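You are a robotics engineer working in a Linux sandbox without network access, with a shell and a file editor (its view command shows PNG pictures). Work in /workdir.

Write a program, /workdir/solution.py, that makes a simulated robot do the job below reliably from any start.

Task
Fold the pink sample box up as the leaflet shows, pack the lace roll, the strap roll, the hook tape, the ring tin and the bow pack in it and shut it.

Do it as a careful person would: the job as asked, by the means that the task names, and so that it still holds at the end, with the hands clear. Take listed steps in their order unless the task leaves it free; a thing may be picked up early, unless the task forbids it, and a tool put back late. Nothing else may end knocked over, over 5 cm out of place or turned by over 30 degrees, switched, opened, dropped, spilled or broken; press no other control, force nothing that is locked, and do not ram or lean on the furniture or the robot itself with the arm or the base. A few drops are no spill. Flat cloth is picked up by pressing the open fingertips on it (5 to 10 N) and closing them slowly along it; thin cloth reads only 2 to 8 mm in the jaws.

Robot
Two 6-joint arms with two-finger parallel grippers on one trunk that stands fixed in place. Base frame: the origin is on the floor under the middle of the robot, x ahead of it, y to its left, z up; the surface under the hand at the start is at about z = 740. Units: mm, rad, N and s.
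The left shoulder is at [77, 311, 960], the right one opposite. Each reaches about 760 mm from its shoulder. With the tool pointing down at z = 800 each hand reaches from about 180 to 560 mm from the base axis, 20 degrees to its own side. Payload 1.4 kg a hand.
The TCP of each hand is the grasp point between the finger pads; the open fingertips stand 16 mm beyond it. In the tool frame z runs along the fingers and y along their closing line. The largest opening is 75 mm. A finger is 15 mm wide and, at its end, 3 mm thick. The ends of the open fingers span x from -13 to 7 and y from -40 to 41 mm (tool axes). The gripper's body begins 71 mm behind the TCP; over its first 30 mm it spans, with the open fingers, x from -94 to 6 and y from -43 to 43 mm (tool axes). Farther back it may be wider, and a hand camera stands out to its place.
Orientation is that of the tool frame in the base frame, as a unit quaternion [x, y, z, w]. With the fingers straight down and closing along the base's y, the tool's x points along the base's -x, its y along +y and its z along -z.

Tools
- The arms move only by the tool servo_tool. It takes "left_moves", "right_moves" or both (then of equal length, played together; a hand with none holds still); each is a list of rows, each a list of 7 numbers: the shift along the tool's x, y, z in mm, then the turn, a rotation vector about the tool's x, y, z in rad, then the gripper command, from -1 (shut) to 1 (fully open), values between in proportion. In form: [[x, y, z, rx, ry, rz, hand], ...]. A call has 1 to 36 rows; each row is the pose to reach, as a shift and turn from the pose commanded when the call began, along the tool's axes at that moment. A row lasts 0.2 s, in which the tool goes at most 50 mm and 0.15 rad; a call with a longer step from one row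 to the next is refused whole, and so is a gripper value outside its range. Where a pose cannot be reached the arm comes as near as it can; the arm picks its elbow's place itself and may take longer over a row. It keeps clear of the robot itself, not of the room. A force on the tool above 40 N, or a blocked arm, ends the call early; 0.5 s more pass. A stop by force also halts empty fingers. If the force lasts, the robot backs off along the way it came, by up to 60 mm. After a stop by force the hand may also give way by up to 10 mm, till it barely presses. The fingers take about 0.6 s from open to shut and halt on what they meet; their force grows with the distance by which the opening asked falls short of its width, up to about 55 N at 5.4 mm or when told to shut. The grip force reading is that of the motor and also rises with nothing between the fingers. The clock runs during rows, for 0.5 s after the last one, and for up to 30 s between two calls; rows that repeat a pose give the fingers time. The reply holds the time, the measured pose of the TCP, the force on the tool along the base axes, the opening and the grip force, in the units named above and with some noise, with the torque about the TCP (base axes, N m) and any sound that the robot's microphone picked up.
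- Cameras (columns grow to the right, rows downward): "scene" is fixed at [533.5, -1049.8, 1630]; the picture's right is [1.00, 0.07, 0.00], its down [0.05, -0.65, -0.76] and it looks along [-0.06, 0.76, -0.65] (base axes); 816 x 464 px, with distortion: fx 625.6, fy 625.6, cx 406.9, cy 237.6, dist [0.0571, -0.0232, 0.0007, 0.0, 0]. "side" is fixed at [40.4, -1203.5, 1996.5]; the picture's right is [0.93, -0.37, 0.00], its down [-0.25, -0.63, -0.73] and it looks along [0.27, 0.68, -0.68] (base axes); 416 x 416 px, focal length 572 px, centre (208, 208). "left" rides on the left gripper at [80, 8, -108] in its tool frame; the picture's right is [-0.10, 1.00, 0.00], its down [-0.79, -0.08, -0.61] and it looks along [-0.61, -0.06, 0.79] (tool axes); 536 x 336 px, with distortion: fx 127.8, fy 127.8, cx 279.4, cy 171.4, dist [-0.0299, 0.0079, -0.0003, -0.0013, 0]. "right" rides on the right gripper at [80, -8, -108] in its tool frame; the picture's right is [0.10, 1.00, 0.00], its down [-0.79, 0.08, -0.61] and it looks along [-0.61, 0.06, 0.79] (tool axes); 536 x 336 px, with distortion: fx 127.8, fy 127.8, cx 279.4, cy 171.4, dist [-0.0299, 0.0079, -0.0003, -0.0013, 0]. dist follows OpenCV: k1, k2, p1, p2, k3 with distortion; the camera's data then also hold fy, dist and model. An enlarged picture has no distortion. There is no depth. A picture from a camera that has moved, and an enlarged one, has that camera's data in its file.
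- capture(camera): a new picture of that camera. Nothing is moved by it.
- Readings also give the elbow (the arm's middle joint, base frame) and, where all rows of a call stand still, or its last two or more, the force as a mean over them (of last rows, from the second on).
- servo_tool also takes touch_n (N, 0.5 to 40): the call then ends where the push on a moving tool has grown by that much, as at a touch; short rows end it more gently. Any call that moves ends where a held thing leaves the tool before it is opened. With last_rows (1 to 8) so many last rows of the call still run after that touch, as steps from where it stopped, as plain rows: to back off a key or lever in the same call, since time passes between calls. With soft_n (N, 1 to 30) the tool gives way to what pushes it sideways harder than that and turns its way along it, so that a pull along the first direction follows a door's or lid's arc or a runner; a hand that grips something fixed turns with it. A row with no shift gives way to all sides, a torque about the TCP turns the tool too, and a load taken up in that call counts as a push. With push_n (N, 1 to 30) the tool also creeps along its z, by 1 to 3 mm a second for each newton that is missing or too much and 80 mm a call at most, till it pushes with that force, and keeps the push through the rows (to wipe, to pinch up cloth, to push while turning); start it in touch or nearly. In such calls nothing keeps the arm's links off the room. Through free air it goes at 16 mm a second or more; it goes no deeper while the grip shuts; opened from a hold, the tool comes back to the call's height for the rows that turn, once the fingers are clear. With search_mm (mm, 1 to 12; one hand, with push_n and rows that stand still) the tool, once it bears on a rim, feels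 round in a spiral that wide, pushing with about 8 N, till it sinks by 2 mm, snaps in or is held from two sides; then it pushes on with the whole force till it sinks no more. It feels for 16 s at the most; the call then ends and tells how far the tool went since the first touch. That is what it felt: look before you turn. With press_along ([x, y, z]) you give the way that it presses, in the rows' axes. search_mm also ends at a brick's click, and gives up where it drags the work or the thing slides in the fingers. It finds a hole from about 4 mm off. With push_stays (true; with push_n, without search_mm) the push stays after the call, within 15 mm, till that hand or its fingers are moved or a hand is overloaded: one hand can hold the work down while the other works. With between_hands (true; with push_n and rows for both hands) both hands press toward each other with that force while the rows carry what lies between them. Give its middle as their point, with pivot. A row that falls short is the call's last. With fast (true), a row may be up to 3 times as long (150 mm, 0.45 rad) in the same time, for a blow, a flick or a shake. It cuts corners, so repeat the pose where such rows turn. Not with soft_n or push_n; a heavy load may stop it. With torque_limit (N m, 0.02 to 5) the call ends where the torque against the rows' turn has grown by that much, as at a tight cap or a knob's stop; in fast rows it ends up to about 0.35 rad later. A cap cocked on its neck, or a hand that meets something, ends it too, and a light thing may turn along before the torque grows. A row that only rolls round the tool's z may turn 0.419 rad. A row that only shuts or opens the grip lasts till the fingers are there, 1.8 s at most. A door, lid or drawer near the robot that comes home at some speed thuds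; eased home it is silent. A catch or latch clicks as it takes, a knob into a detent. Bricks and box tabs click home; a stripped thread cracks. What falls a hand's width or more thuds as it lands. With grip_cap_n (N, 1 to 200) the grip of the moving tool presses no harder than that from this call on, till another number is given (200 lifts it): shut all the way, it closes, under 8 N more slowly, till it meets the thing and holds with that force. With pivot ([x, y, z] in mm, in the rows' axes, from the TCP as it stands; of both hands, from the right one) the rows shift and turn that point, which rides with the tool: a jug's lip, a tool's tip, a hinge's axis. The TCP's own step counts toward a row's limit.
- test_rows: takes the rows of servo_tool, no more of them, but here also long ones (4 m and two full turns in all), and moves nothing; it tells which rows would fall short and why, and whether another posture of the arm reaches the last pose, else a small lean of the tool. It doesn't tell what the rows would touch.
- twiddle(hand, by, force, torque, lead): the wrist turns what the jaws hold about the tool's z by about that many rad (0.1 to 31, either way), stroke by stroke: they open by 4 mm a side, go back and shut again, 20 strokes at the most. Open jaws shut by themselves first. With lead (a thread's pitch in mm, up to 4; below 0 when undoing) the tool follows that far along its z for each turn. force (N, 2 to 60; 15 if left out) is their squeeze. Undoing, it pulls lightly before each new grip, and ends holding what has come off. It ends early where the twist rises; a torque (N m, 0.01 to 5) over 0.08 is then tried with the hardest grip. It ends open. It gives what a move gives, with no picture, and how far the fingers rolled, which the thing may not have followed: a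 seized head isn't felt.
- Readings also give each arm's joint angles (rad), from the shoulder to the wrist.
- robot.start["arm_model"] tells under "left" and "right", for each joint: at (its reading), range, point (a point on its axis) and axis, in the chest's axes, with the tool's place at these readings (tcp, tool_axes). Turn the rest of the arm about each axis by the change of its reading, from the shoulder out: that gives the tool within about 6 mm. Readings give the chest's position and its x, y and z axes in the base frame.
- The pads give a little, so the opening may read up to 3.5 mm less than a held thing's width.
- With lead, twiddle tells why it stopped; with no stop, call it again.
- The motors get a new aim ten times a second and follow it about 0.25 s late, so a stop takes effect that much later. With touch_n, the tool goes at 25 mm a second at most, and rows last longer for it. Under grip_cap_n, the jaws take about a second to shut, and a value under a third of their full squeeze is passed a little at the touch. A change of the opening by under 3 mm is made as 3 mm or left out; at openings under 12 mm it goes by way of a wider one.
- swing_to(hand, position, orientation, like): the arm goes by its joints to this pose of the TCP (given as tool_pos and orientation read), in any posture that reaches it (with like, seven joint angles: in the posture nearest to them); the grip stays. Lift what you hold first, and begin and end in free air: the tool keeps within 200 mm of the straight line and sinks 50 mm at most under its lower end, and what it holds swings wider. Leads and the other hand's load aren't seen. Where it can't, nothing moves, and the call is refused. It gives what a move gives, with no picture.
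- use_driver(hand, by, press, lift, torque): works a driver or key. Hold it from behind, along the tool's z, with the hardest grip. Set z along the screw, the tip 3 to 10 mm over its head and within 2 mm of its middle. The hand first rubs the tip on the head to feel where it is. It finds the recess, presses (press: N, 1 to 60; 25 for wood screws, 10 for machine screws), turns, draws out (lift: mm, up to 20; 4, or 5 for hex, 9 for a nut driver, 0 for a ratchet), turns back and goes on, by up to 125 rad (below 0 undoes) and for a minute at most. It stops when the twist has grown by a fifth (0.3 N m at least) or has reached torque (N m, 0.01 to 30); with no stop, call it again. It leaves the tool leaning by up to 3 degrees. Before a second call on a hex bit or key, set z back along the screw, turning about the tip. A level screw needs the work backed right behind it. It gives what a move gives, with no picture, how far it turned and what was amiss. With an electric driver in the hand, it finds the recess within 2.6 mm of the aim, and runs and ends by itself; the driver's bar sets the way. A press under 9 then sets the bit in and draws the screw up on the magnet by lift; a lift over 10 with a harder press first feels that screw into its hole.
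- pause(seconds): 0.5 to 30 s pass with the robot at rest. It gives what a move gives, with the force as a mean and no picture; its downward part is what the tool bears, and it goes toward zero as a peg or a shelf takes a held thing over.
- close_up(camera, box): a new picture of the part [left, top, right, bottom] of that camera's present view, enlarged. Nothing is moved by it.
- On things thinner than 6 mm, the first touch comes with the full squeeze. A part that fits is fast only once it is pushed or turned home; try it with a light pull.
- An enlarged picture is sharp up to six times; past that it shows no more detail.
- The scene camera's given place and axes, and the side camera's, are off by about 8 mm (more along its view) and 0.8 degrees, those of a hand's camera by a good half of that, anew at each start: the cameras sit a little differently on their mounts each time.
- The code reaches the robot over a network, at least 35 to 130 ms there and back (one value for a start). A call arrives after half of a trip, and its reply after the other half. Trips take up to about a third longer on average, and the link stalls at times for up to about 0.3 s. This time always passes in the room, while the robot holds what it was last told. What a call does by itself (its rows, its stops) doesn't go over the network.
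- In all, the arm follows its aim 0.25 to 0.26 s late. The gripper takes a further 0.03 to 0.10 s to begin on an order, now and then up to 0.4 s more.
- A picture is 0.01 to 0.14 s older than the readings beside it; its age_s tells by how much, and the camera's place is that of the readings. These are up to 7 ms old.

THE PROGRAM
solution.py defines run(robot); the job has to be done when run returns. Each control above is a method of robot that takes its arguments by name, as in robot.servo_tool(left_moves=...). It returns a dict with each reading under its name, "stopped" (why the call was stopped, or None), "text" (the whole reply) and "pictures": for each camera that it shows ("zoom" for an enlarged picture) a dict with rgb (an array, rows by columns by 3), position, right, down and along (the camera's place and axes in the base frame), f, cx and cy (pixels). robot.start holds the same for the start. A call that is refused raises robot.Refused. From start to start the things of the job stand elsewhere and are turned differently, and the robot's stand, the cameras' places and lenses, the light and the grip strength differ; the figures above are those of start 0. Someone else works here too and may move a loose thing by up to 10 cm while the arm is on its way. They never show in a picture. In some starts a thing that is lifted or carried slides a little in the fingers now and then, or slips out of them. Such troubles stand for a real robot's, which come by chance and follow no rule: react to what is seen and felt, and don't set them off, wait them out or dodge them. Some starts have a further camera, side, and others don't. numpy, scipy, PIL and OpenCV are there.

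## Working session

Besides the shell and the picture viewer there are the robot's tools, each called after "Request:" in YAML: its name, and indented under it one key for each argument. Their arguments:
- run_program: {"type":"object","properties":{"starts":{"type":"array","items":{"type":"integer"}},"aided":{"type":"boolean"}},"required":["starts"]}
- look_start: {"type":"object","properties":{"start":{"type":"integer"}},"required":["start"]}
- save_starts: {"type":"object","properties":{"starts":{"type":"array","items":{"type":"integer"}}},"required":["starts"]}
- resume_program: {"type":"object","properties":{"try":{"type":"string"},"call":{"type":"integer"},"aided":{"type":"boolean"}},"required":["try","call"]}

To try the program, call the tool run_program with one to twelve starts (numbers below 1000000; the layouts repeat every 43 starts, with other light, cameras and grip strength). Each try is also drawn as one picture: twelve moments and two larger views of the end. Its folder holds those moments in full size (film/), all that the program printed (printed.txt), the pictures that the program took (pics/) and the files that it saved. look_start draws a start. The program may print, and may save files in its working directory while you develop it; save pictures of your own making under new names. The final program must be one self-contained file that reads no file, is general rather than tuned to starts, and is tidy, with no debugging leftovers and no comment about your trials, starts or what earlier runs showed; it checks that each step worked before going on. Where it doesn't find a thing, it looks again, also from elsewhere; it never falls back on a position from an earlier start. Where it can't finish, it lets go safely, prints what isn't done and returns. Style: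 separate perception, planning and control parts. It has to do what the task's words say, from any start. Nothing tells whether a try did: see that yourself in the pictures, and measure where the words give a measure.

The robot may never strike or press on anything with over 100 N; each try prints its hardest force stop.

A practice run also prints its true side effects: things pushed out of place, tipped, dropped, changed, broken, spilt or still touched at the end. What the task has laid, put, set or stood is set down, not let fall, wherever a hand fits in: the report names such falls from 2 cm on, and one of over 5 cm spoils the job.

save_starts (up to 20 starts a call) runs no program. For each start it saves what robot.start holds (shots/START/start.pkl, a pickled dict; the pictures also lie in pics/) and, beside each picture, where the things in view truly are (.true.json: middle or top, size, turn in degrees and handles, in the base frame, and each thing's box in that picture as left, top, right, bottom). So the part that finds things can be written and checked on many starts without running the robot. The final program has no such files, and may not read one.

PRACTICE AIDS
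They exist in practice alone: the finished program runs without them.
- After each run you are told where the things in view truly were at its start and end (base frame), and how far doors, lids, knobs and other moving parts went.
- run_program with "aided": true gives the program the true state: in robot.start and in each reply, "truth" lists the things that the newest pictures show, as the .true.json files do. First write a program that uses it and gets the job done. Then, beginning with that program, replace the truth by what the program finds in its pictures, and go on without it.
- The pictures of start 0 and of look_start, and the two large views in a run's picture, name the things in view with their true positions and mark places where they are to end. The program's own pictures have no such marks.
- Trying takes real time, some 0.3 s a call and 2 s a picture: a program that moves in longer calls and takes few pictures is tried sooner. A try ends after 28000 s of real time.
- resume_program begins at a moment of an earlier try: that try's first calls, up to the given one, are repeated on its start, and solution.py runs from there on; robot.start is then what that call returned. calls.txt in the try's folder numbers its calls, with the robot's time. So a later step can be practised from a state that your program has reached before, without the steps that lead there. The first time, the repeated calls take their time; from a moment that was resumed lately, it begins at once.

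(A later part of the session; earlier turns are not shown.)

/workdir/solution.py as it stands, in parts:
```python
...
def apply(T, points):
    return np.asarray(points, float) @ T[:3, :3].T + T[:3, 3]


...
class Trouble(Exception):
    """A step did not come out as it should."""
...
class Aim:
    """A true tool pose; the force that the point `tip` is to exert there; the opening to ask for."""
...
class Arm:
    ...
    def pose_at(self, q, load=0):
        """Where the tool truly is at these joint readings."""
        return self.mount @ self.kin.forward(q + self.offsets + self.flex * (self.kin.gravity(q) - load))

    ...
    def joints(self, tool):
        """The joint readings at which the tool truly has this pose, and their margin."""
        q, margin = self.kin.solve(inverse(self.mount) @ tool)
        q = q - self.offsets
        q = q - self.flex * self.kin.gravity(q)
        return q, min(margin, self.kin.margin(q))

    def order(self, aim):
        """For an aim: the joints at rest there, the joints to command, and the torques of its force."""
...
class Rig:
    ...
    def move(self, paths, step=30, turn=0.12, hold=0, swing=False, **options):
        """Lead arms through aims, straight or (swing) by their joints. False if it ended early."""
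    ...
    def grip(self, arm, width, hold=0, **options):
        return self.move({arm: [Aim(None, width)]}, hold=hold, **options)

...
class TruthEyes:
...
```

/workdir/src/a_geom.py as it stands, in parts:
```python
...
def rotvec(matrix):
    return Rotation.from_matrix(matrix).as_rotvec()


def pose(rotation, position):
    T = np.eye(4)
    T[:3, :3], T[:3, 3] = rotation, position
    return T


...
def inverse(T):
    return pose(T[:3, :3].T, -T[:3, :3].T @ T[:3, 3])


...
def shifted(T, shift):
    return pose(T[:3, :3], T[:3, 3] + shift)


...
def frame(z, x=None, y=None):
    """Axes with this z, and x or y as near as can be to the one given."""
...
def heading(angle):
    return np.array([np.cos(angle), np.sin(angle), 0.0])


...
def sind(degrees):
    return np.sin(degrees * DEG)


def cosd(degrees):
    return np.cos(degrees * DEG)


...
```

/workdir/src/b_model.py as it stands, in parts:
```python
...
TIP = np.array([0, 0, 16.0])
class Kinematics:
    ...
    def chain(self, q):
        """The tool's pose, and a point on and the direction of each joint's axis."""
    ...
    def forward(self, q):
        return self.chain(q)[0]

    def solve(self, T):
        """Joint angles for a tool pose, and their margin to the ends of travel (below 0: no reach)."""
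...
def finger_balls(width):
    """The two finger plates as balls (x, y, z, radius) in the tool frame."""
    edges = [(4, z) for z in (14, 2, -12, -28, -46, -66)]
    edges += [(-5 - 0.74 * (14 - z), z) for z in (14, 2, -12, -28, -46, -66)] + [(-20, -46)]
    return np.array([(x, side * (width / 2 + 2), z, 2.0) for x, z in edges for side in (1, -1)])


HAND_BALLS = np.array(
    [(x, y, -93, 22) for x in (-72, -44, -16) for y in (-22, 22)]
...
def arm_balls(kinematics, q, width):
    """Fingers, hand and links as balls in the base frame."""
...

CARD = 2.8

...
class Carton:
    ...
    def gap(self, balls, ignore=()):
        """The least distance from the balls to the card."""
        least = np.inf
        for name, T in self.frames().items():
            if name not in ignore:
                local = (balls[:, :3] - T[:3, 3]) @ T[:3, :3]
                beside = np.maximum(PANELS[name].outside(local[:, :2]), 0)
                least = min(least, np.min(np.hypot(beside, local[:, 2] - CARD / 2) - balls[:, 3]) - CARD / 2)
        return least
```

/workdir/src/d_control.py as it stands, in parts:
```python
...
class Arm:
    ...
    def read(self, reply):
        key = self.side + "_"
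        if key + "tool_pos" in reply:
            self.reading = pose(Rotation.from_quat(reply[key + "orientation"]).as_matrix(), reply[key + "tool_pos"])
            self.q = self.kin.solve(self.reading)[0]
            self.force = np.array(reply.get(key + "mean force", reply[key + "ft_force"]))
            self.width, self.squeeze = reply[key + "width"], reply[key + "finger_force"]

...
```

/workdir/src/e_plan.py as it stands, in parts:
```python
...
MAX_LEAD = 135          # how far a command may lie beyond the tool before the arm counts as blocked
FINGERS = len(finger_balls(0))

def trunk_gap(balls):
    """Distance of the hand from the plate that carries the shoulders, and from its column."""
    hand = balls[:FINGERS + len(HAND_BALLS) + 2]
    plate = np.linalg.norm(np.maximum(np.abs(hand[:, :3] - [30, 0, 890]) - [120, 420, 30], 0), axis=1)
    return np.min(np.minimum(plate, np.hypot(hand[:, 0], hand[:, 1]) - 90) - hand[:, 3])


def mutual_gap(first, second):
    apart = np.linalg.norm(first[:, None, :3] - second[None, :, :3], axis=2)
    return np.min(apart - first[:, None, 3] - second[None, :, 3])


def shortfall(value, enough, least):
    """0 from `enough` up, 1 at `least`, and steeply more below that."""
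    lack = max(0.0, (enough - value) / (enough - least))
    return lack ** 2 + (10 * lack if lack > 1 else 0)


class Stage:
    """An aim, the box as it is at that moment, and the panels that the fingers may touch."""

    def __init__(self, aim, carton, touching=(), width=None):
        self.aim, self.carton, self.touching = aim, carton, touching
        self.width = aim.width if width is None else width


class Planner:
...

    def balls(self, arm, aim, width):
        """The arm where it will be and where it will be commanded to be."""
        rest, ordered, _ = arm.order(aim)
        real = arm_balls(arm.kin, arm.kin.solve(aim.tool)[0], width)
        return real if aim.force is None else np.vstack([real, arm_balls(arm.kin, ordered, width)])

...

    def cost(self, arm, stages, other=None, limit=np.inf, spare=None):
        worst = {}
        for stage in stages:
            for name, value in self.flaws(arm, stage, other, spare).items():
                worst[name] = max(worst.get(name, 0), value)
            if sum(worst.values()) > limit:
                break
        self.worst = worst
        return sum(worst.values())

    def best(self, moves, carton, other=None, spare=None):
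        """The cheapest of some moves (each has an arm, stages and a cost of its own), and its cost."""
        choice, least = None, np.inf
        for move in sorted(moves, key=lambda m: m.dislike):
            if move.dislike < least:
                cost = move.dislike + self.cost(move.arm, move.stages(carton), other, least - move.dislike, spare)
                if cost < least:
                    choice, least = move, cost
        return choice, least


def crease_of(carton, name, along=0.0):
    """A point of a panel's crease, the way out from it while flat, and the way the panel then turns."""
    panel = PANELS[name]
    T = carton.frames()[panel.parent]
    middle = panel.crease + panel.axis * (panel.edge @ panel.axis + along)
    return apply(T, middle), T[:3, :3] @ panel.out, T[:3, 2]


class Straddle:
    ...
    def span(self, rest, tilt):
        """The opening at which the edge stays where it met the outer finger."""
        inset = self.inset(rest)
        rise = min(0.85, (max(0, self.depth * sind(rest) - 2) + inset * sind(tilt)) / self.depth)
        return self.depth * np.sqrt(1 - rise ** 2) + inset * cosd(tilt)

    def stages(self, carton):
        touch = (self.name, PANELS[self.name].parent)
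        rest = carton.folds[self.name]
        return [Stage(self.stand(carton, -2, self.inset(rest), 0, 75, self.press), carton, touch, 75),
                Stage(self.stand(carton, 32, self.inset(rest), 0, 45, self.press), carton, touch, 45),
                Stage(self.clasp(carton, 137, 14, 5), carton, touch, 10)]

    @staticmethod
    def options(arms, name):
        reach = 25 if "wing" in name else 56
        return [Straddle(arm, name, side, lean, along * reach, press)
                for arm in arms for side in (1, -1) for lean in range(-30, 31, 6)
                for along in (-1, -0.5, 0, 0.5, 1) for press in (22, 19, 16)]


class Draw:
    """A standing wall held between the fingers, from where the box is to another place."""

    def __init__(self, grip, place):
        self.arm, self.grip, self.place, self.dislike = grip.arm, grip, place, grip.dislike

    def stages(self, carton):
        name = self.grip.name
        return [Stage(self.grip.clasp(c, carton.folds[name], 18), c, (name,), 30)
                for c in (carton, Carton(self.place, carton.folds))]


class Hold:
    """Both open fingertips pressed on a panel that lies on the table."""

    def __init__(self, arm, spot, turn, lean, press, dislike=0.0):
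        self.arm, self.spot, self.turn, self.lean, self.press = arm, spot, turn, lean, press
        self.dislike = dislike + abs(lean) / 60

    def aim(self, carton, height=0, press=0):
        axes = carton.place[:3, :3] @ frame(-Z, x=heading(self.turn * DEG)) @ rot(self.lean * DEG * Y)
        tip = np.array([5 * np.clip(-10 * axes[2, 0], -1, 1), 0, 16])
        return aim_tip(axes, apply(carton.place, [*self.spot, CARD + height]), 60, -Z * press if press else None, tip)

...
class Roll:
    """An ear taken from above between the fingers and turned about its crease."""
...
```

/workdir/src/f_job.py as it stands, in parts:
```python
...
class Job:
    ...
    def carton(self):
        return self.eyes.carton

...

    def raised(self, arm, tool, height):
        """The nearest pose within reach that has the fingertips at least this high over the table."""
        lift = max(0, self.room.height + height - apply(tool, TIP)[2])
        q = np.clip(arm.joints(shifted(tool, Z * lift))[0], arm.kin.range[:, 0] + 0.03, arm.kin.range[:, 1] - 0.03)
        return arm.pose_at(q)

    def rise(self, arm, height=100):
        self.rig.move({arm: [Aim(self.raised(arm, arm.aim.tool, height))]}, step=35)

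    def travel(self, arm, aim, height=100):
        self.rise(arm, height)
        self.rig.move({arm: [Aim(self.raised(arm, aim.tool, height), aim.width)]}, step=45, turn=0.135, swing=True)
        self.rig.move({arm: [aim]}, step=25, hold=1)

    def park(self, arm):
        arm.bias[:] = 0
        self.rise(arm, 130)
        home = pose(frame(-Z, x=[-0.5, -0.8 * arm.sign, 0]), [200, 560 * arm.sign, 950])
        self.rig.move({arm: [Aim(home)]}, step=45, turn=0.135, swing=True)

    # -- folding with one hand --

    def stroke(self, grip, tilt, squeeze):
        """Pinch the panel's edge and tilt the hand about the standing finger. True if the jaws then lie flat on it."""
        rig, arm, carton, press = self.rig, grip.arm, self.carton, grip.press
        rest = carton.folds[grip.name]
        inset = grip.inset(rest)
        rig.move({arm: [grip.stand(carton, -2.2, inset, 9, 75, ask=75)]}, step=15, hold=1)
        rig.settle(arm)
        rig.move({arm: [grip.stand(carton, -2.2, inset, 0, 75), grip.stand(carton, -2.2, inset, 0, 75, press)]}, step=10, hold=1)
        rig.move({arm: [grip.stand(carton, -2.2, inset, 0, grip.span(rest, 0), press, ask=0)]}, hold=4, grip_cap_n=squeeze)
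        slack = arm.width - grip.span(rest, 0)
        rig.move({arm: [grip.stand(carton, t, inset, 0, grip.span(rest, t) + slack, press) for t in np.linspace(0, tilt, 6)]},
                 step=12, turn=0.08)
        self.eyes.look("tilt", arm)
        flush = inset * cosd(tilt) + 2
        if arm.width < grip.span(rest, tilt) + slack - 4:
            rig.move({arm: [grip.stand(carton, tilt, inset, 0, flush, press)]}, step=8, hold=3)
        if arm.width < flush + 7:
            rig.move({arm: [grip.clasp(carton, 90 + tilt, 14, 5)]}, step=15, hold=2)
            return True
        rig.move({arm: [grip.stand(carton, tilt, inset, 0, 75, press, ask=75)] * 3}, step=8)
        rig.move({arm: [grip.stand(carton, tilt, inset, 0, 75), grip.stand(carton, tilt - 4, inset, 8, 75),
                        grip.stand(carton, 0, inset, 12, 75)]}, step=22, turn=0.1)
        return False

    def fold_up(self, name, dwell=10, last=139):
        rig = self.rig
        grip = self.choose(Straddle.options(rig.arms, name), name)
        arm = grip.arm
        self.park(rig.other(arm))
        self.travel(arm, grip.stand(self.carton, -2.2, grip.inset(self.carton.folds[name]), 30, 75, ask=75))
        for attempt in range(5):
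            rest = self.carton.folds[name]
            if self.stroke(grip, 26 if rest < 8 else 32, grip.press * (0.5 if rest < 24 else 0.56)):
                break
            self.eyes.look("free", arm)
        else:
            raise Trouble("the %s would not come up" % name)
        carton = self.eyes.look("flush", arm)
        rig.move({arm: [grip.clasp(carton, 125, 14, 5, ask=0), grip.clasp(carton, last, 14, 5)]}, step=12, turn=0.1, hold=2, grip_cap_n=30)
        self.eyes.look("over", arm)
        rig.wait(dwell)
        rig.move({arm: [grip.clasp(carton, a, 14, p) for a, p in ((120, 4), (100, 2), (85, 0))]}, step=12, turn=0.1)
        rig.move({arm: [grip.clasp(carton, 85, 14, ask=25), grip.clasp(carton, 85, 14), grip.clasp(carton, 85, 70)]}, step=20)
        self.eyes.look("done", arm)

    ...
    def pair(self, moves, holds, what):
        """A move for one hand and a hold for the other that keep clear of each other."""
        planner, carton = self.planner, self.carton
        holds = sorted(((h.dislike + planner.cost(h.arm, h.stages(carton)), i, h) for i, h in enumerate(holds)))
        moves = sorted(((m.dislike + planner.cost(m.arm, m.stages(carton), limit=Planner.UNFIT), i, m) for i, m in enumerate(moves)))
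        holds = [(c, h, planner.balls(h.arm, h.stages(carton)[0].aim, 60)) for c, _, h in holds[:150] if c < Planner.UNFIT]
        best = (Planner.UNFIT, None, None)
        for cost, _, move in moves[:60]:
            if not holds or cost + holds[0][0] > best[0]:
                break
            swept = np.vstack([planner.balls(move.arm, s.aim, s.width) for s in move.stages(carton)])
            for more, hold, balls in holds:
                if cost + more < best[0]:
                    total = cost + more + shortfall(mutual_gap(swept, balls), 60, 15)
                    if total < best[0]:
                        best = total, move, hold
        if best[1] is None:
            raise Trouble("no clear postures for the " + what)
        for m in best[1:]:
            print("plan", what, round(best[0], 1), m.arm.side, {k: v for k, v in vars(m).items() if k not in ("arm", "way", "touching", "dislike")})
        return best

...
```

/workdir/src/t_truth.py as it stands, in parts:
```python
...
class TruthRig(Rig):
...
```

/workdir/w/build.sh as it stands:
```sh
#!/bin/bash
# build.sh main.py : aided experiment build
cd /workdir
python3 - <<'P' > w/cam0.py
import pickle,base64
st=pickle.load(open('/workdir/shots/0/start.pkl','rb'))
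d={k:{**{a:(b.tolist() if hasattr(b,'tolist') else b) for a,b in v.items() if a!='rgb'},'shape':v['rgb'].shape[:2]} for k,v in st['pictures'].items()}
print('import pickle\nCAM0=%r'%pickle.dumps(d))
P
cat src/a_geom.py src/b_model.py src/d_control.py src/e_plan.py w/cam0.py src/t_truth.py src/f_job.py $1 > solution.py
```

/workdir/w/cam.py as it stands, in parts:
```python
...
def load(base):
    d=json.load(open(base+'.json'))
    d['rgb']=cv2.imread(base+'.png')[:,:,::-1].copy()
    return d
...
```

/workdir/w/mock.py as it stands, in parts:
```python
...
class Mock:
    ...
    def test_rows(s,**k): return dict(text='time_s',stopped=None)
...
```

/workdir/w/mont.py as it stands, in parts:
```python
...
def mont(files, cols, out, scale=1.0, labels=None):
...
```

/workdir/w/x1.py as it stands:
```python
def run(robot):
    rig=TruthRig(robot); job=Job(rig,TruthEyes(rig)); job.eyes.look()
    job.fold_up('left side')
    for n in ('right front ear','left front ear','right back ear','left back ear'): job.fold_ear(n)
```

View /workdir/w/m.png

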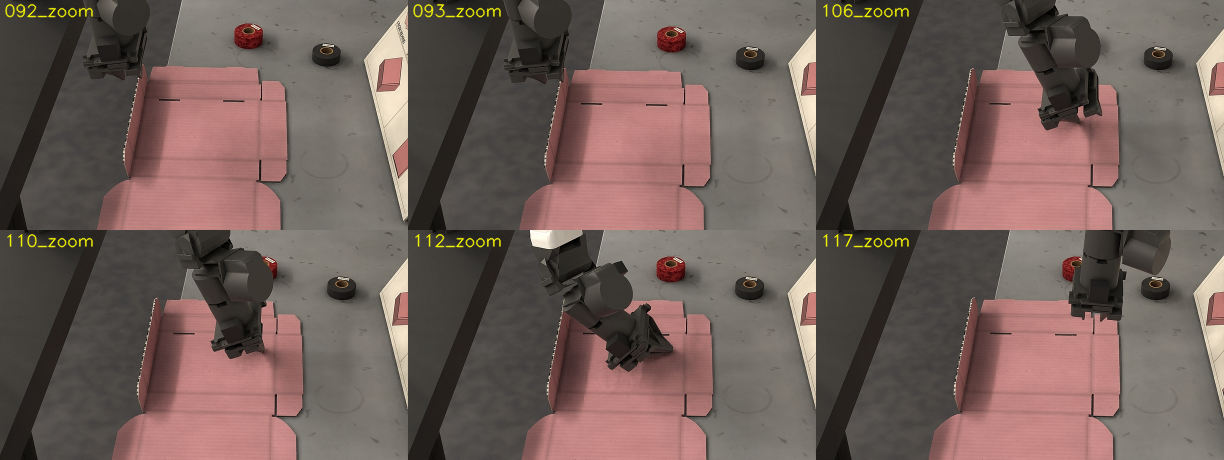

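```bash
cd /workdir; cat > w/x3.py <<'E'
def run(robot):
    rig=TruthRig(robot); L,R=rig.arms; rng=np.random.default_rng(1); out=[]
    def row(a,T):
        D=inverse(a.reading)@T; return [*map(float,D[:3,3]),*map(float,rotvec(D[:3,:3])),0.5]
    def rand(a,p,maxlean=35):
        for i in range(200):
            le=rng.uniform(0,maxlean); R_=frame(-Z*cosd(le)+heading(rng.uniform(0,6.3))*sind(le),x=heading(rng.uniform(0,6.3)))
            T=pose(R_,p)
            if a.kin.solve(T)[1]>0.1: return T
    def rows(a,T):
        q0=a.q; q1=a.kin.solve(T)[0]; return [row(a,a.kin.forward(q0+t*(q1-q0))) for t in (0.33,0.66,1)]
    while len(out)<420:
        if len(out)<300:
            p=np.array([rng.uniform(300,480),rng.uniform(-80,80),rng.uniform(700,820)])
            A=rand(L,p+[0,170,0]); B=rand(R,p+[rng.uniform(-120,120),-170,rng.uniform(-60,100)])
            if A is None or B is None: continue
            A2=shifted(A,[0,-170,0]); B2=shifted(B,[0,190,0])
            if L.kin.solve(A2)[1]<0.05 or R.kin.solve(B2)[1]<0.05: continue
            r=robot.test_rows(left_moves=rows(L,A)+[row(L,A2)]*2,right_moves=rows(R,B)+[row(R,B),row(R,B2)])
            out.append(('arms',A2,B,B2,r['text']))
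        else:
            p=np.array([380,rng.uniform(-150,400),rng.uniform(700,860)]); A=rand(L,p,50)
            if A is None: continue
            A2=shifted(A,[-260,0,0])
            r=robot.test_rows(left_moves=rows(L,A)+[row(L,A2)])
            out.append(('body',A,A2,r['text']))
    pickle.dump(out,open('guard.pkl','wb'))
E
w/build.sh w/x3.py
```

```text
(no output)
```

Request:
run_program:
  starts: [0]

```text
start 0: the program ran to its end; ended at 20 s after 420 calls; force stops 0; side effects: none; picture: runs/030_start0/film.png
truly, at the start (base frame, mm): pink sample box middle [466.0, 69.0, 741.0], turned -167.0 degrees; lace roll middle [466.0, 343.0, 752.0], turned 137.0 degrees; pink sample box inside top [467.0, 67.0, 743.0], turned -167.0 degrees; strap roll middle [613.0, 293.0, 749.0], turned 169.0 degrees; hook tape middle [696.0, -281.0, 754.0], turned 41.0 degrees; ring tin middle [546.0, -323.0, 750.0], turned -33.0 degrees; bow pack middle [530.0, -407.0, 751.0], turned -65.0 degrees; pink sample box right lid wing middle [400.0, -158.0, 741.0], turned to 0.0 degrees (shut 90.0, open 0.0); pink sample box right back ear middle [368.0, -60.0, 741.0], turned to 0.0 degrees (shut 90.0, open 0.0); pink sample box lid middle [511.0, -130.0, 741.0], turned to 0.0 degrees (shut 90.0, open 0.0); pink sample box lid flap middle [532.0, -222.0, 741.0], turned to 0.0 degrees (shut 90.0, open 0.0); pink sample box back wall middle [489.0, -33.0, 741.0], turned to -0.0 degrees (shut 90.0, open 0.0); pink sample box right side middle [345.0, 41.0, 741.0], turned to 0.0 degrees (shut 90.0, open 0.0); pink sample box inner wall middle [432.0, 220.0, 741.0], turned to 0.0 degrees (shut 90.0, open 0.0); pink sample box left lid wing middle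 [623.0, -107.0, 741.0], turned to 0.0 degrees (shut 90.0, open 0.0); pink sample box wall top middle [438.0, 196.0, 741.0], turned to -0.0 degrees (shut 90.0, open 0.0)
truly, at the end (base frame, mm): pink sample box middle [466.0, 69.0, 741.0], turned -167.0 degrees; lace roll middle [466.0, 343.0, 752.0], turned 137.0 degrees; pink sample box inside top [467.0, 67.0, 743.0], turned -167.0 degrees; strap roll middle [613.0, 293.0, 749.0], turned 169.0 degrees; hook tape middle [696.0, -281.0, 754.0], turned 41.0 degrees; ring tin middle [546.0, -323.0, 750.0], turned -33.0 degrees; bow pack middle [530.0, -407.0, 751.0], turned -65.0 degrees; pink sample box right lid wing middle [400.0, -158.0, 741.0], turned to 0.0 degrees (shut 90.0, open 0.0); pink sample box right back ear middle [368.0, -60.0, 741.0], turned to 0.0 degrees (shut 90.0, open 0.0); pink sample box lid middle [511.0, -130.0, 741.0], turned to 0.0 degrees (shut 90.0, open 0.0); pink sample box lid flap middle [532.0, -222.0, 741.0], turned to 0.0 degrees (shut 90.0, open 0.0); pink sample box back wall middle [489.0, -33.0, 741.0], turned to -0.0 degrees (shut 90.0, open 0.0); pink sample box right side middle [345.0, 41.0, 741.0], turned to 0.0 degrees (shut 90.0, open 0.0); pink sample box inner wall middle [432.0, 220.0, 741.0], turned to 0.0 degrees (shut 90.0, open 0.0); pink sample box left lid wing middle [623.0, -107.0, 741.0], turned to 0.0 degrees (shut 90.0, open 0.0); pink sample box wall top middle [438.0, 196.0, 741.0], turned to -0.0 degrees (shut 90.0, open 0.0)
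truly, parts that move: pink sample box right lid wing turns from 90 (shut) to 0 (open) degrees: 0 at the start, 0 to 0 on the way, 0 at the end; pink sample box right back ear turns from 90 (shut) to 0 (open) degrees: 0 at the start, 0 to 0 on the way, 0 at the end; pink sample box lid turns from 90 (shut) to 0 (open) degrees: 0 at the start, 0 to 0 on the way, 0 at the end; pink sample box lid flap turns from 90 (shut) to 0 (open) degrees: 0 at the start, 0 to 0 on the way, 0 at the end; pink sample box back wall turns from 90 (shut) to 0 (open) degrees: -0 at the start, -0 to -0 on the way, -0 at the end; pink sample box right side turns from 90 (shut) to 0 (open) degrees: 0 at the start, 0 to 0 on the way, 0 at the end; pink sample box inner wall turns from 90 (shut) to 0 (open) degrees: 0 at the start, 0 to 0 on the way, 0 at the end; pink sample box left lid wing turns from 90 (shut) to 0 (open) degrees: 0 at the start, 0 to 0 on the way, 0 at the end
```

```bash
cd /workdir; cat > w/t3.py <<'E'
import pickle,re,glob,collections
exec(open('src/a_geom.py').read()+open('src/b_model.py').read()+open('src/d_control.py').read()+open('src/e_plan.py').read())
np.set_printoptions(precision=1,suppress=True,linewidth=200)
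st=pickle.load(open('shots/0/start.pkl','rb')); L,R=Arm('left',st),Arm('right',st)
D=pickle.load(open(glob.glob('runs/030*/**/guard.pkl',recursive=True)[0],'rb'))
print(collections.Counter(re.sub(r'[-\d.]+','#',d[-1])[:110] for d in D).most_common(9))
res=[]
for d in D:
    if d[0]=='arms':
        m=re.match(r'right hand would fall short: row 5 \(row 5: the arm would meet the other arm; short by ([\d.]+) mm',d[-1])
        if m and float(m[1])<185:
            T=shifted(d[3],[0,-float(m[1]),0]); a=arm_balls(L.kin,L.kin.solve(d[1])[0],56); b=arm_balls(R.kin,R.kin.solve(T)[0],56)
            G=np.linalg.norm(a[:,None,:3]-b[None,:,:3],axis=2)-a[:,None,3]-b[None,:,3]; i,j=np.unravel_index(G.argmin(),G.shape)
            res.append((round(G.min()),int(i-FINGERS),int(j-FINGERS)))
print(len(res),np.percentile([r[0] for r in res],[0,5,25,50,75,95,100])); print(sorted(res)[-25:])
res=[]
for d in D:
    if d[0]=='body':
        m=re.match(r'left hand would fall short: row 4 \(row 4: ([^;]*); short by ([\d.]+) mm',d[-1])
        if m and 'joint' not in m[1]:
            T=shifted(d[2],[float(m[2]),0,0]); a=arm_balls(L.kin,L.kin.solve(T)[0],56); k=np.argmin((a[:,0]-a[:,3])[:FINGERS+17]); res.append((round(trunk_gap(a)),m[1][14:],int(k-FINGERS),a[k].round().tolist()))
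for r in sorted(res)[::2]: print(r)
E
python3 w/t3.py
```

```text
[('right hand would fall short: row # (row #: the arm would meet the other arm; short by # mm and # rad; another ', 203), ("left hand would fall short: row # (row #: the arm would meet the robot's body; short by # mm and # rad; no cle", 101), ('left hand would fall short: row #, # (row #: the arm would meet the other arm; short by # mm and # rad; anothe', 52), ('left hand would fall short: row #, # (row #: the arm would meet the other arm; short by # mm and # rad; no cle', 23), ('every row is in reach', 22), ("right hand would fall short: row #, #, # (row #: the arm would meet the robot's body; short by # mm and # rad;", 6), ('left hand would fall short: row # (row #: joint # at its end (# is at the shoulder); short by # mm and # rad; ', 6), ('left hand would fall short: row # (row #: the arm would meet the other arm; short by # mm and # rad; no clear ', 4), ('left hand would fall short: row # (row #: the arm would meet the other arm; short by # mm and # rad; another p', 3)]
190 [-43.  -34.5 -16.   -5.   10.   35.   47. ]
[(20, 7, 12), (21, 0, -5), (21, 8, 1), (22, 6, 7), (27, 16, 12), (28, 1, 7), (28, 6, -9), (28, 6, 1), (29, 12, -12), (29, 20, 1), (30, 8, 0), (30, 16, 6), (31, 12, 12), (31, 15, 9), (35, 7, -16), (35, 8, 12), (36, 6, 0), (37, 9, 12), (38, 8, 1), (39, 12, -20), (41, 16, 12), (42, 15, 12), (45, 1, 1), (46, 8, -20), (47, 9, 1)]
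(-32, "meet the robot's body", 12, [67.0, 54.0, 874.0, 28.0])
(-28, "meet the robot's body", 12, [101.0, 3.0, 886.0, 28.0])
(-28, "meet the robot's body", 12, [116.0, 172.0, 889.0, 28.0])
(-28, "meet the robot's body", 12, [121.0, 101.0, 909.0, 28.0])
(-27, "meet the robot's body", 12, [151.0, 100.0, 876.0, 28.0])
(-23, "meet the robot's body", 12, [111.0, 162.0, 925.0, 28.0])
(-16, "meet the robot's body", 12, [162.0, 54.0, 914.0, 28.0])
(-15, "meet the robot's body", 12, [163.0, 109.0, 903.0, 28.0])
(-12, "meet the robot's body", 12, [102.0, 436.0, 917.0, 28.0])
(-10, "meet the robot's body", 12, [138.0, 344.0, 938.0, 28.0])
(-8, "meet the robot's body", 8, [164.0, 66.0, 908.0, 22.0])
(-7, "meet the robot's body", 12, [169.0, 263.0, 929.0, 28.0])
(-6, "meet the robot's body", 12, [89.0, 439.0, 931.0, 28.0])
(-4, "meet the robot's body", 12, [158.0, 451.0, 814.0, 28.0])
(-3, "meet the robot's body", 12, [136.0, 130.0, 945.0, 28.0])
(-3, "meet the robot's body", 16, [180.0, 247.0, 945.0, 40.0])
(-2, "meet the robot's body", 12, [151.0, 293.0, 946.0, 28.0])
(1, "meet the robot's body", 12, [178.0, 365.0, 928.0, 28.0])
(3, "meet the robot's body", 8, [152.0, 347.0, 818.0, 22.0])
(4, "meet the robot's body", 12, [182.0, 148.0, 862.0, 28.0])
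(5, "meet the robot's body", 12, [183.0, 102.0, 857.0, 28.0])
(6, "meet the robot's body", 12, [176.0, -112.0, 753.0, 28.0])
(6, "meet the robot's body", 12, [184.0, 75.0, 857.0, 28.0])
(7, "meet the robot's body", 7, [170.0, 428.0, 836.0, 22.0])
(7, "meet the robot's body", 12, [113.0, 96.0, 955.0, 28.0])
(7, "meet the robot's body", 12, [184.0, -21.0, 851.0, 28.0])
(9, "meet the robot's body", 8, [167.0, 296.0, 822.0, 22.0])
(9, "meet the robot's body", 12, [187.0, 190.0, 926.0, 28.0])
(10, "meet the robot's body", 12, [183.0, 203.0, 842.0, 28.0])
(12, "meet the robot's body", 8, [167.0, 62.0, 960.0, 22.0])
(15, "meet the robot's body", 6, [187.0, 163.0, 869.0, 22.0])
(16, "meet the robot's body", 12, [183.0, 255.0, 830.0, 28.0])
(17, "meet the robot's body", 9, [189.0, 229.0, 870.0, 22.0])
(19, "meet the robot's body", 6, [183.0, 117.0, 835.0, 22.0])
(20, "meet the robot's body", 12, [141.0, 128.0, 968.0, 28.0])
(21, "meet the robot's body", 6, [183.0, 129.0, 832.0, 22.0])
(21, "meet the robot's body", 9, [193.0, 183.0, 885.0, 22.0])
(21, "meet the robot's body", 12, [177.0, 93.0, 819.0, 28.0])
(24, "meet the robot's body", 12, [157.0, 169.0, 983.0, 28.0])
(24, "meet the robot's body", 12, [194.0, 50.0, 834.0, 28.0])
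(25, "meet the robot's body", 12, [176.0, 297.0, 813.0, 28.0])
(26, "meet the robot's body", 12, [193.0, 328.0, 827.0, 28.0])
(28, "meet the robot's body", -26, [175.0, 321.0, 839.0, 2.0])
(28, "meet the robot's body", 12, [191.0, 210.0, 821.0, 28.0])
(29, "meet the robot's body", 12, [190.0, 173.0, 819.0, 28.0])
(35, 'meet the other arm', 12, [213.0, 38.0, 920.0, 28.0])
(38, "meet the robot's body", 12, [193.0, 212.0, 811.0, 28.0])
(42, "meet the robot's body", 12, [186.0, 342.0, 800.0, 28.0])
(46, "meet the robot's body", -14, [191.0, 260.0, 757.0, 2.0])
(46, "meet the robot's body", 12, [187.0, 265.0, 796.0, 28.0])
(50, "meet the robot's body", -13, [188.0, 268.0, 731.0, 2.0])
(57, 'meet the other arm', 12, [235.0, -116.0, 888.0, 28.0])
```

```bash
cd /workdir; cat > w/t4.py <<'E'
import pickle,re,glob,collections
exec(open('src/a_geom.py').read()+open('src/b_model.py').read()+open('src/d_control.py').read()+open('src/e_plan.py').read())
np.set_printoptions(precision=0,suppress=True,linewidth=200)
st=pickle.load(open('shots/0/start.pkl','rb')); L,R=Arm('left',st),Arm('right',st)
D=pickle.load(open(glob.glob('runs/030*/**/guard.pkl',recursive=True)[0],'rb'))
S=[];sh=[]
for d in D:
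    if d[0]=='arms':
        m=re.match(r'right hand would fall short: row 5 \(row 5: the arm would meet the other arm; short by ([\d.]+) mm',d[-1])
        if m and float(m[1])<185:
            T=shifted(d[3],[0,-float(m[1]),0]); sh.append(float(m[1]))
            S.append((d[1],T,arm_balls(L.kin,L.kin.solve(d[1])[0],56)[FINGERS+15:],arm_balls(R.kin,R.kin.solve(T)[0],56)[FINGERS+15:]))
print(sorted(sh)[::6])
TA=np.array([s[0] for s in S]);TB=np.array([s[1] for s in S]);LA=np.array([s[2] for s in S]);LB=np.array([s[3] for s in S])
H0=np.array([(0,30,10,8),(-10,30,-25,14),(-28,30,-58,22),(-72,22,-93,25),(-16,22,-93,25),(-64,52,-115,25),(-24,52,-115,25),(-44,0,-135,40),(-44,0,-172,38),(82,0,-112,28),(48,0,-132,18),(15,0,-138,18)],float)
def gaps(x):
    H=x[:-3].reshape(-1,4); H=np.vstack([H,H[:7]*[1,-1,1,1]]); out=[]
    def W(T,Lk):
        p=np.einsum('nij,kj->nki',T[:,:3,:3],H[:,:3])+T[:,None,:3,3]; r=np.r_[H[:,3],Lk[0,:,3]+np.r_[x[-3],x[-2],[x[-1]]*8]]
        return np.concatenate([p,Lk[:,:,:3]],1),r
    a,r=W(TA,LA); b,_=W(TB,LB)
    G=np.linalg.norm(a[:,:,None]-b[:,None],axis=3)-r[:,None]-r[None]
    G=G.reshape(len(S),-1); m=G.min(1); return m-2*np.log(np.exp(-(G-m[:,None])/2).sum(1))
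x0=np.r_[H0.ravel(),0,0,0]
r=least_squares(lambda x:np.r_[gaps(x),(x-x0)*0.25],x0,loss='soft_l1',f_scale=5)
print(r.x[:-3].reshape(-1,4),r.x[-3:],np.percentile(gaps(r.x),[0,5,25,50,75,95,100]))
E
python3 w/t4.py
```

```text
[4.0, 15.0, 27.0, 36.0, 50.0, 58.0, 63.0, 70.0, 77.0, 83.0, 87.0, 96.0, 101.0, 105.0, 108.0, 111.0, 115.0, 117.0, 121.0, 124.0, 128.0, 132.0, 137.0, 139.0, 140.0, 150.0, 155.0, 160.0, 168.0, 173.0, 179.0, 182.0]
[[ -26.   23.  -11.    5.]
 [  20.   56.   -8.   16.]
 [ -23.   81.  -52.    8.]
 [-115.  -27.  -79.    8.]
 [ -24.   40.  -87.    3.]
 [ -90.   67. -157.   16.]
 [ -29.   84. -125.   14.]
 [ -58.    3. -142.   22.]
 [ -49.  -13. -134.   21.]
 [  84.   -0.  -99.   19.]
 [  33.  -32. -164.   12.]
 [  11.    6. -135.   12.]] [-26.  -3.  -6.] [-19.  -9.  -3.   0.   3.   8.  19.]
```

```bash
cd /workdir; cat >> w/t4.py <<'E'
for w in (0.5,1.0):
  for rail in (52,80):
    x0=np.r_[H0.ravel(),0,0,0]; x0[21]=x0[25]=rail
    W=np.r_[np.tile([1,1,1,0.6],len(H0)),.5,.5,.5]*w
    for k in (7,8,9,10,11): W[4*k+1]=20
    r=least_squares(lambda x:np.r_[gaps(x),(x-x0)*W],x0)
    print(w,rail,np.percentile(gaps(r.x),[0,5,25,50,75,95,100]),r.x[:-3].reshape(-1,4).round().astype(int).tolist(),r.x[-3:])
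E
python3 w/t4.py | tail -4; python3 - <<'E'
import cv2,glob
fs=sorted(glob.glob('/workdir/runs/029_start0/pics/*.png'))
import sys; sys.path.insert(0,'/workdir/w'); from mont import *
ims=[np.clip(cv2.imread(f)*1.8,0,255).astype('uint8') for f in [fs[i] for i in (5,8,9,15)]]
mont(ims,2,'/workdir/w/m.png',0.9,['']*4)
E
```

```text
0.5 52 [-18.  -9.  -4.  -0.   3.  10.  18.] [[1, 29, 16, 4], [17, 69, -10, 17], [-28, 49, -54, 10], [-116, 25, -84, 9], [1, 45, -104, 7], [-89, 71, -150, 16], [-32, 82, -128, 13], [-52, 0, -136, 27], [-43, 0, -184, 35], [85, 0, -97, 17], [48, 0, -141, 7], [15, 0, -133, 8]] [-20.  -5.  -3.]
0.5 80 [-15. -10.  -4.  -0.   3.  11.  29.] [[4, 30, 8, 1], [16, 69, -25, 18], [-38, 36, -50, 3], [-91, 26, -87, 12], [-13, 41, -91, 6], [-89, 75, -127, 15], [-24, 81, -135, 14], [-44, 0, -132, 21], [-59, 0, -198, 35], [93, 0, -107, 15], [56, 0, -133, 10], [24, 0, -149, 8]] [-22.  -3.  -5.]
1.0 52 [-16.  -9.  -5.  -1.   3.   9.  34.] [[25, 51, -1, 18], [-9, 49, -27, 10], [-31, 36, -58, 6], [-95, 30, -77, 12], [-26, 27, -98, 9], [-85, 73, -119, 15], [-19, 82, -125, 15], [-43, 0, -133, 21], [-45, 0, -173, 28], [84, 0, -93, 16], [56, 0, -133, 10], [17, 0, -138, 6]] [-17.  -1.  -5.]
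1.0 80 [-14. -10.  -4.  -1.   3.  11.  27.] [[-1, 29, 12, 3], [-7, 46, -32, 12], [-17, 27, -58, 12], [-100, 26, -82, 11], [-10, 30, -96, 5], [-85, 72, -130, 19], [-18, 93, -136, 12], [-47, 0, -126, 23], [-40, 0, -177, 27], [89, 0, -93, 17], [50, 0, -133, 7], [16, 0, -138, 1]] [-20.  -6.  -4.]
```

View /workdir/w/m.png

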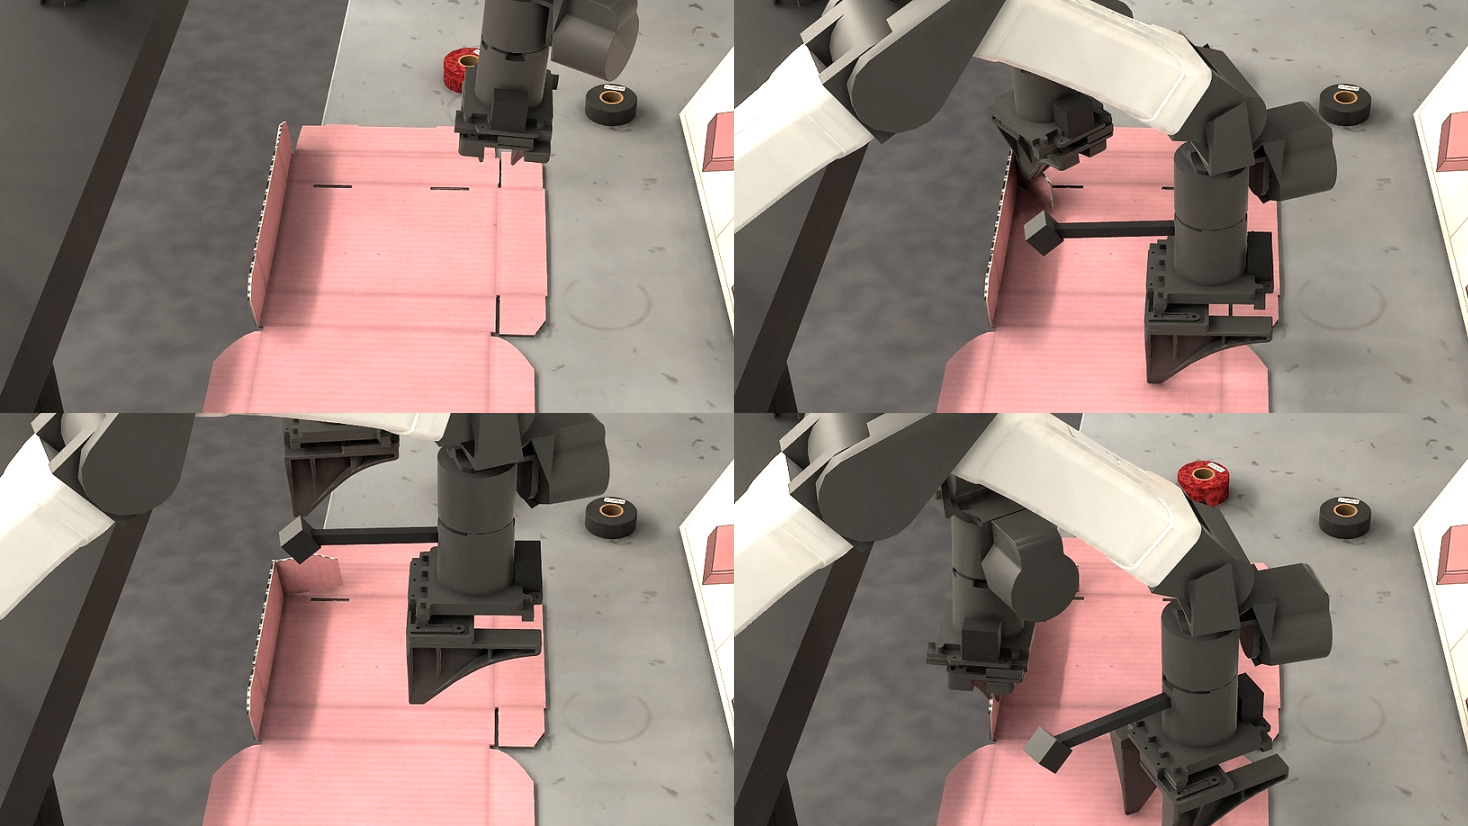

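```bash
cd /workdir; cat >> w/t4.py <<'E'
GB=np.array([(x,s*y,z,r) for x,y,z,r in ((8,52,-5,22),(-20,45,-50,16),(-88,74,-132,22),(-55,78,-130,20),(-22,84,-130,20),(-95,28,-82,16),(-20,30,-92,18)) for s in (1,-1)]+[(-44,0,-135,34),(-44,0,-178,36),(86,0,-102,24),(50,0,-135,14),(15,0,-138,14)],float)
def W(T,Lk):
    p=np.einsum('nij,kj->nki',T[:,:3,:3],GB[:,:3])+T[:,None,:3,3]; return np.concatenate([p,Lk[:,:,:3]],1),np.r_[GB[:,3],Lk[0,:,3]-np.r_[8,0,[0]*8]]
a,r=W(TA,LA); b,_=W(TB,LB); G=(np.linalg.norm(a[:,:,None]-b[:,None],axis=3)-r[:,None]-r[None]).reshape(len(S),-1).min(1)
print(np.percentile(G,[0,5,25,50,75,95,99,100]))
E
python3 w/t4.py | tail -1
```

```text
[-34. -27. -19. -14.  -8.   2.  20.  22.]
```

```bash
cd /workdir; python3 - <<'E'
p='src/b_model.py'; s=open(p).read()
a=s.index("HAND_BALLS = "); b=s.index("CARD = 2.8")
s=s[:a]+'''def both_sides(balls):
    return [(x, side * y, z, r) for x, y, z, r in balls for side in (1, -1)]


HAND_CORE = [(-44, 0, -135, 34), (-44, 0, -178, 36), (84, 0, -108, 25), (50, 0, -135, 14), (15, 0, -138, 14)]
HAND_BALLS = np.array(both_sides([(-74, 23, -91, 20), (-44, 23, -91, 20), (-14, 23, -91, 20),
                                  (-70, 44, -118, 20), (-18, 44, -118, 20)]) + HAND_CORE, float)
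# The wider envelope by which the robot keeps its hands apart.
GUARD_BALLS = np.array(both_sides([(8, 52, -5, 22), (-20, 45, -50, 16), (-88, 74, -132, 22), (-55, 78, -130, 20),
                                   (-22, 84, -130, 20), (-95, 28, -82, 16), (-20, 30, -92, 18)]) + HAND_CORE, float)
LINK_BALLS = 8          # the last so many of an arm's balls are its forearm and upper arm


def arm_balls(kinematics, q, hand):
    """A hand's balls and those of wrist and links, in the base frame."""
    T, p, _ = kinematics.chain(q)
    wrist = apply(T, kinematics.wrist)
    links = [(*wrist, 36), (*(wrist + p[3]) / 2, 40)]
    links += [(*(p[3] + t * (p[2] - p[3])), 42) for t in (0, 0.2, 0.4, 0.6, 0.8, 1)]
    links += [(*(p[2] + t * (p[1] - p[2])), 48) for t in (0.25, 0.5)]
    return np.vstack([np.c_[apply(T, hand[:, :3]), hand[:, 3]], links])


'''+s[b:]
open(p,'w').write(s)

p='src/e_plan.py'; s=open(p).read()
a=s.index("def trunk_gap"); b=s.index("def mutual_gap")
s=s[:a]+'''def trunk_gap(balls):
    """Distance of a hand from the trunk and the plate that carries the shoulders."""
    hand = balls[:-LINK_BALLS]
    return np.min(np.linalg.norm(np.maximum(np.abs(hand[:, :3] - [30, 0, 620]) - [120, 420, 305], 0), axis=1) - hand[:, 3])


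'''+s[b:]
a=s.index("    def balls(self"); b=s.index("    def cost(self")
s=s[:a]+'''    @staticmethod
    def envelopes(arm, aim):
        """The arm's guard envelope where it will be, and where it will be commanded to be."""
        return [arm_balls(arm.kin, q, GUARD_BALLS) for q in arm.order(aim)[:1 if aim.force is None else 2]]

    def envelope(self, arm, aim):
        return np.vstack(self.envelopes(arm, aim))

    def flaws(self, arm, stage, other=None, spare=None):
        aim = stage.aim
        margin = arm.joints(aim.tool)[1]
        if margin < 0:
            return {"reach": self.UNFIT * (2 - margin)}
        flaws = {"reach": shortfall(margin, 0.3, 0.02)}
        if aim.force is not None:
            rest, ordered, _ = arm.order(aim)
            lead = np.linalg.norm(arm.kin.forward(ordered)[:3, 3] - arm.kin.forward(rest)[:3, 3])
            flaws["lead"] = 1.5 * shortfall(-lead, -70, -MAX_LEAD) + shortfall(arm.kin.margin(ordered), 0.1, 0.01)
        balls = arm_balls(arm.kin, arm.kin.solve(aim.tool)[0], np.vstack([finger_balls(stage.width), HAND_BALLS]))
        fingers, body = balls[:FINGERS], balls[FINGERS:]
        flaws["card"] = max(shortfall(stage.carton.gap(body), 20, 2),
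                            shortfall(stage.carton.gap(fingers, stage.touching), 8, 1))
        flaws["table"] = shortfall(np.min(body[:, 2] - body[:, 3]) - self.room.height, 25, 6)
        flaws["room"] = shortfall(self.room.gap(balls, spare), 18, 3)
        envelopes = self.envelopes(arm, aim)
        flaws["trunk"] = shortfall(min(map(trunk_gap, envelopes)), 45, 15)
        if other is not None:
            flaws["arms"] = arms_flaw(np.vstack(envelopes), other)
        return flaws

'''+s[b:]
s=s.replace('''class Stage:
''','''def arms_flaw(first, second):
    return 2 * shortfall(mutual_gap(first, second), 50, 12)


class Stage:
''')
s=s.replace("for press in (22, 19, 16)]","for press in (22, 19.5)]")
s=s.replace('''def crease_of(''','''    def raised(self, arm, tool, height):
        """Joints within reach that have the fingertips about this high over the table, or higher."""
        lift = max(0, self.room.height + height - apply(tool, TIP)[2])
        return np.clip(arm.joints(shifted(tool, Z * lift))[0], arm.kin.range[:, 0] + 0.03, arm.kin.range[:, 1] - 0.03)

    def route(self, arm, start, goal, carton, other, clear=70):
        """Joint waypoints from over one pose to over another, clear of the box, the room and the other arm."""
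        best, least = None, np.inf
        for height, style in itertools.product((clear + 15, clear + 60, 200, 270), range(4)):
            first, last = self.raised(arm, start, height), self.raised(arm, goal, height)
            drawn_in = [[np.r_[q[0], -0.1, 1.3, 1.2, np.pi / 2, q[5]] for q in (first, last)]]
            middle = ([[], [np.r_[first[:5], last[5]]], [np.r_[last[:5], first[5]]]] + drawn_in)[style]
            way = [first] + middle + [last]
            cost = height / 500 + 0.15 * style
            samples = [a + t * (b - a) for a, b in zip(way, way[1:]) for t in np.linspace(0, 1, 3 + int(5 * np.abs(b - a).max()))]
            if cost < least:
                cost += self.cost(arm, [Stage(Aim(arm.pose_at(q)), carton, width=75) for q in samples], other, least - cost,
                                  ignore=("reach",))
                low = min(apply(arm.pose_at(q), TIP)[2] for q in samples) - self.room.height
                cost += shortfall(low, clear, clear - 25)
            if cost < least:
                best, least = way, cost
        return best, least


def crease_of(''').replace("        return choice, least\n\n\n    def raised","        return choice, least\n\n    def raised")
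s=s.replace("def cost(self, arm, stages, other=None, limit=np.inf, spare=None):","def cost(self, arm, stages, other=None, limit=np.inf, spare=None, ignore=()):")
s=s.replace("                worst[name] = max(worst.get(name, 0), value)\n","                if name not in ignore:\n                    worst[name] = max(worst.get(name, 0), value)\n")
open(p,'w').write(s)

p='src/f_job.py'; s=open(p).read()
a=s.index("    def raised("); b=s.index("    # -- folding with one hand")
s=s[:a]+'''    def rise(self, arm, height=85):
        self.rig.move({arm: [Aim(arm.pose_at(self.planner.raised(arm, arm.aim.tool, height)))]}, step=30)

    def travel(self, arm, aim):
        """Up, across and down to an aim."""
        rig, other = self.rig, self.rig.other(arm)
        way, cost = self.planner.route(arm, arm.aim.tool, aim.tool, self.carton, self.planner.envelope(other, other.aim))
        if cost > 3: print("route", round(cost, 1), self.planner.worst)
        done = rig.move({arm: [Aim(arm.pose_at(way[0]))]}, step=30) if np.abs(way[0] - arm.q).max() > 0.03 else True
        done = done and rig.move({arm: [Aim(arm.pose_at(q), aim.width) for q in way[1:]]}, step=38, swing=True)
        if not (done and rig.move({arm: [aim]}, step=25, hold=1)):
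            raise Trouble("the %s arm did not get through" % arm.side)

    def park(self, arm):
        home = pose(frame(-Z, x=[-0.5, -0.8 * arm.sign, 0]), [230, 560 * arm.sign, 930])
        if np.linalg.norm(arm.aim.tool[:3, 3] - home[:3, 3]) > 30:
            arm.bias[:] = 0
            self.travel(arm, Aim(home))

'''+s[b:]
s=s.replace("planner.balls(h.arm, h.stages(carton)[0].aim, 60)","planner.envelope(h.arm, h.stages(carton)[0].aim)").replace("planner.balls(move.arm, s.aim, s.width)","planner.envelope(move.arm, s.aim)").replace("shortfall(mutual_gap(swept, balls), 60, 15)","arms_flaw(swept, balls)")
s=s.replace("grip.press * (0.5 if rest < 24 else 0.56)","11 if rest < 24 else 12")
s=s.replace("-2.2","-3")
s=s.replace("        slack = arm.width - grip.span(rest, 0)\n","        slack = arm.width - grip.span(rest, 0)\n        print('slack', round(slack, 1), end=' ')\n")
open(p,'w').write(s)
E
w/build.sh w/x1.py; cat > w/t2.py <<'E'
import sys; sys.path.insert(0,'w')
import runpy; from mock import *
ns=runpy.run_path('solution.py'); globals().update(ns)
m=Mock(0,ns,dict(box=(400,70,-178),rs=82,ls=82)); rig=TruthRig(m); job=Job(rig,TruthEyes(rig)); P=job.planner
for a in rig.arms:
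  for side in (1,-1):
   for lean in (-16,0,16):
    s=Roll(a,'left back ear',side,lean,10)
    print(a.side,side,lean,[{k:round(float(v),1) for k,v in P.flaws(s.arm,t).items() if v>0.1} for t in s.stages(job.carton)], [s.arm.joints(t.aim.tool)[0][[2,3,5]] for t in s.stages(job.carton)[:2]])
E
python3 w/t2.py
```

```text
left 1 -16 [{'reach': 26.0}, {}, {}] [array([0.23, 1.53, 2.14]), array([ 1.14,  0.73, -0.21])]
left 1 0 [{'reach': 1.0}, {'reach': 26.2}, {'reach': 24.9}] [array([0.8 , 1.08, 2.03]), array([ 0.23,  1.45, -0.2 ])]
left 1 16 [{'reach': 0.5}, {'reach': 48.2}, {'reach': 37.9}] [array([1.12, 0.77, 1.95]), array([ 0.23,  1.68, -0.19])]
left -1 -16 [{}, {'reach': 28.7}, {'reach': 24.5}] [array([ 0.79,  0.95, -1.06]), array([0.23, 1.73, 2.93])]
left -1 0 [{'reach': 26.5}, {'reach': 28.5}, {'reach': 11.6}] [array([ 0.23,  1.37, -0.99]), array([1.18, 0.98, 2.9 ])]
left -1 16 [{'reach': 39.9}, {'reach': 28.4}, {'reach': 0.6}] [array([ 0.23,  1.5 , -0.89]), array([1.66, 0.43, 2.9 ])]
right 1 -16 [{}, {'reach': 25.9}, {}] [array([ 1.04,  0.87, -0.86]), array([0.24, 1.51, 1.47])]
right 1 0 [{'reach': 22.8}, {'reach': 29.3}, {'reach': 31.8}] [array([ 0.24,  1.45, -0.8 ]), array([0.24, 1.54, 1.38])]
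right 1 16 [{'reach': 38.7}, {'reach': 34.6}, {'reach': 54.5}] [array([ 0.24,  1.62, -0.72]), array([0.24, 1.58, 1.28])]
right -1 -16 [{'reach': 22.7}, {'reach': 29.2}, {'reach': 30.7}] [array([0.24, 1.64, 2.33]), array([ 0.24,  1.6 , -1.73])]
right -1 0 [{'reach': 21.6}, {'reach': 25.7}, {'reach': 28.7}] [array([1.06, 1.03, 2.22]), array([ 0.24,  1.54, -1.63])]
right -1 16 [{'reach': 21.0}, {'reach': 24.5}, {'reach': 28.5}] [array([1.38, 0.68, 2.15]), array([ 0.24,  1.51, -1.54])]
```

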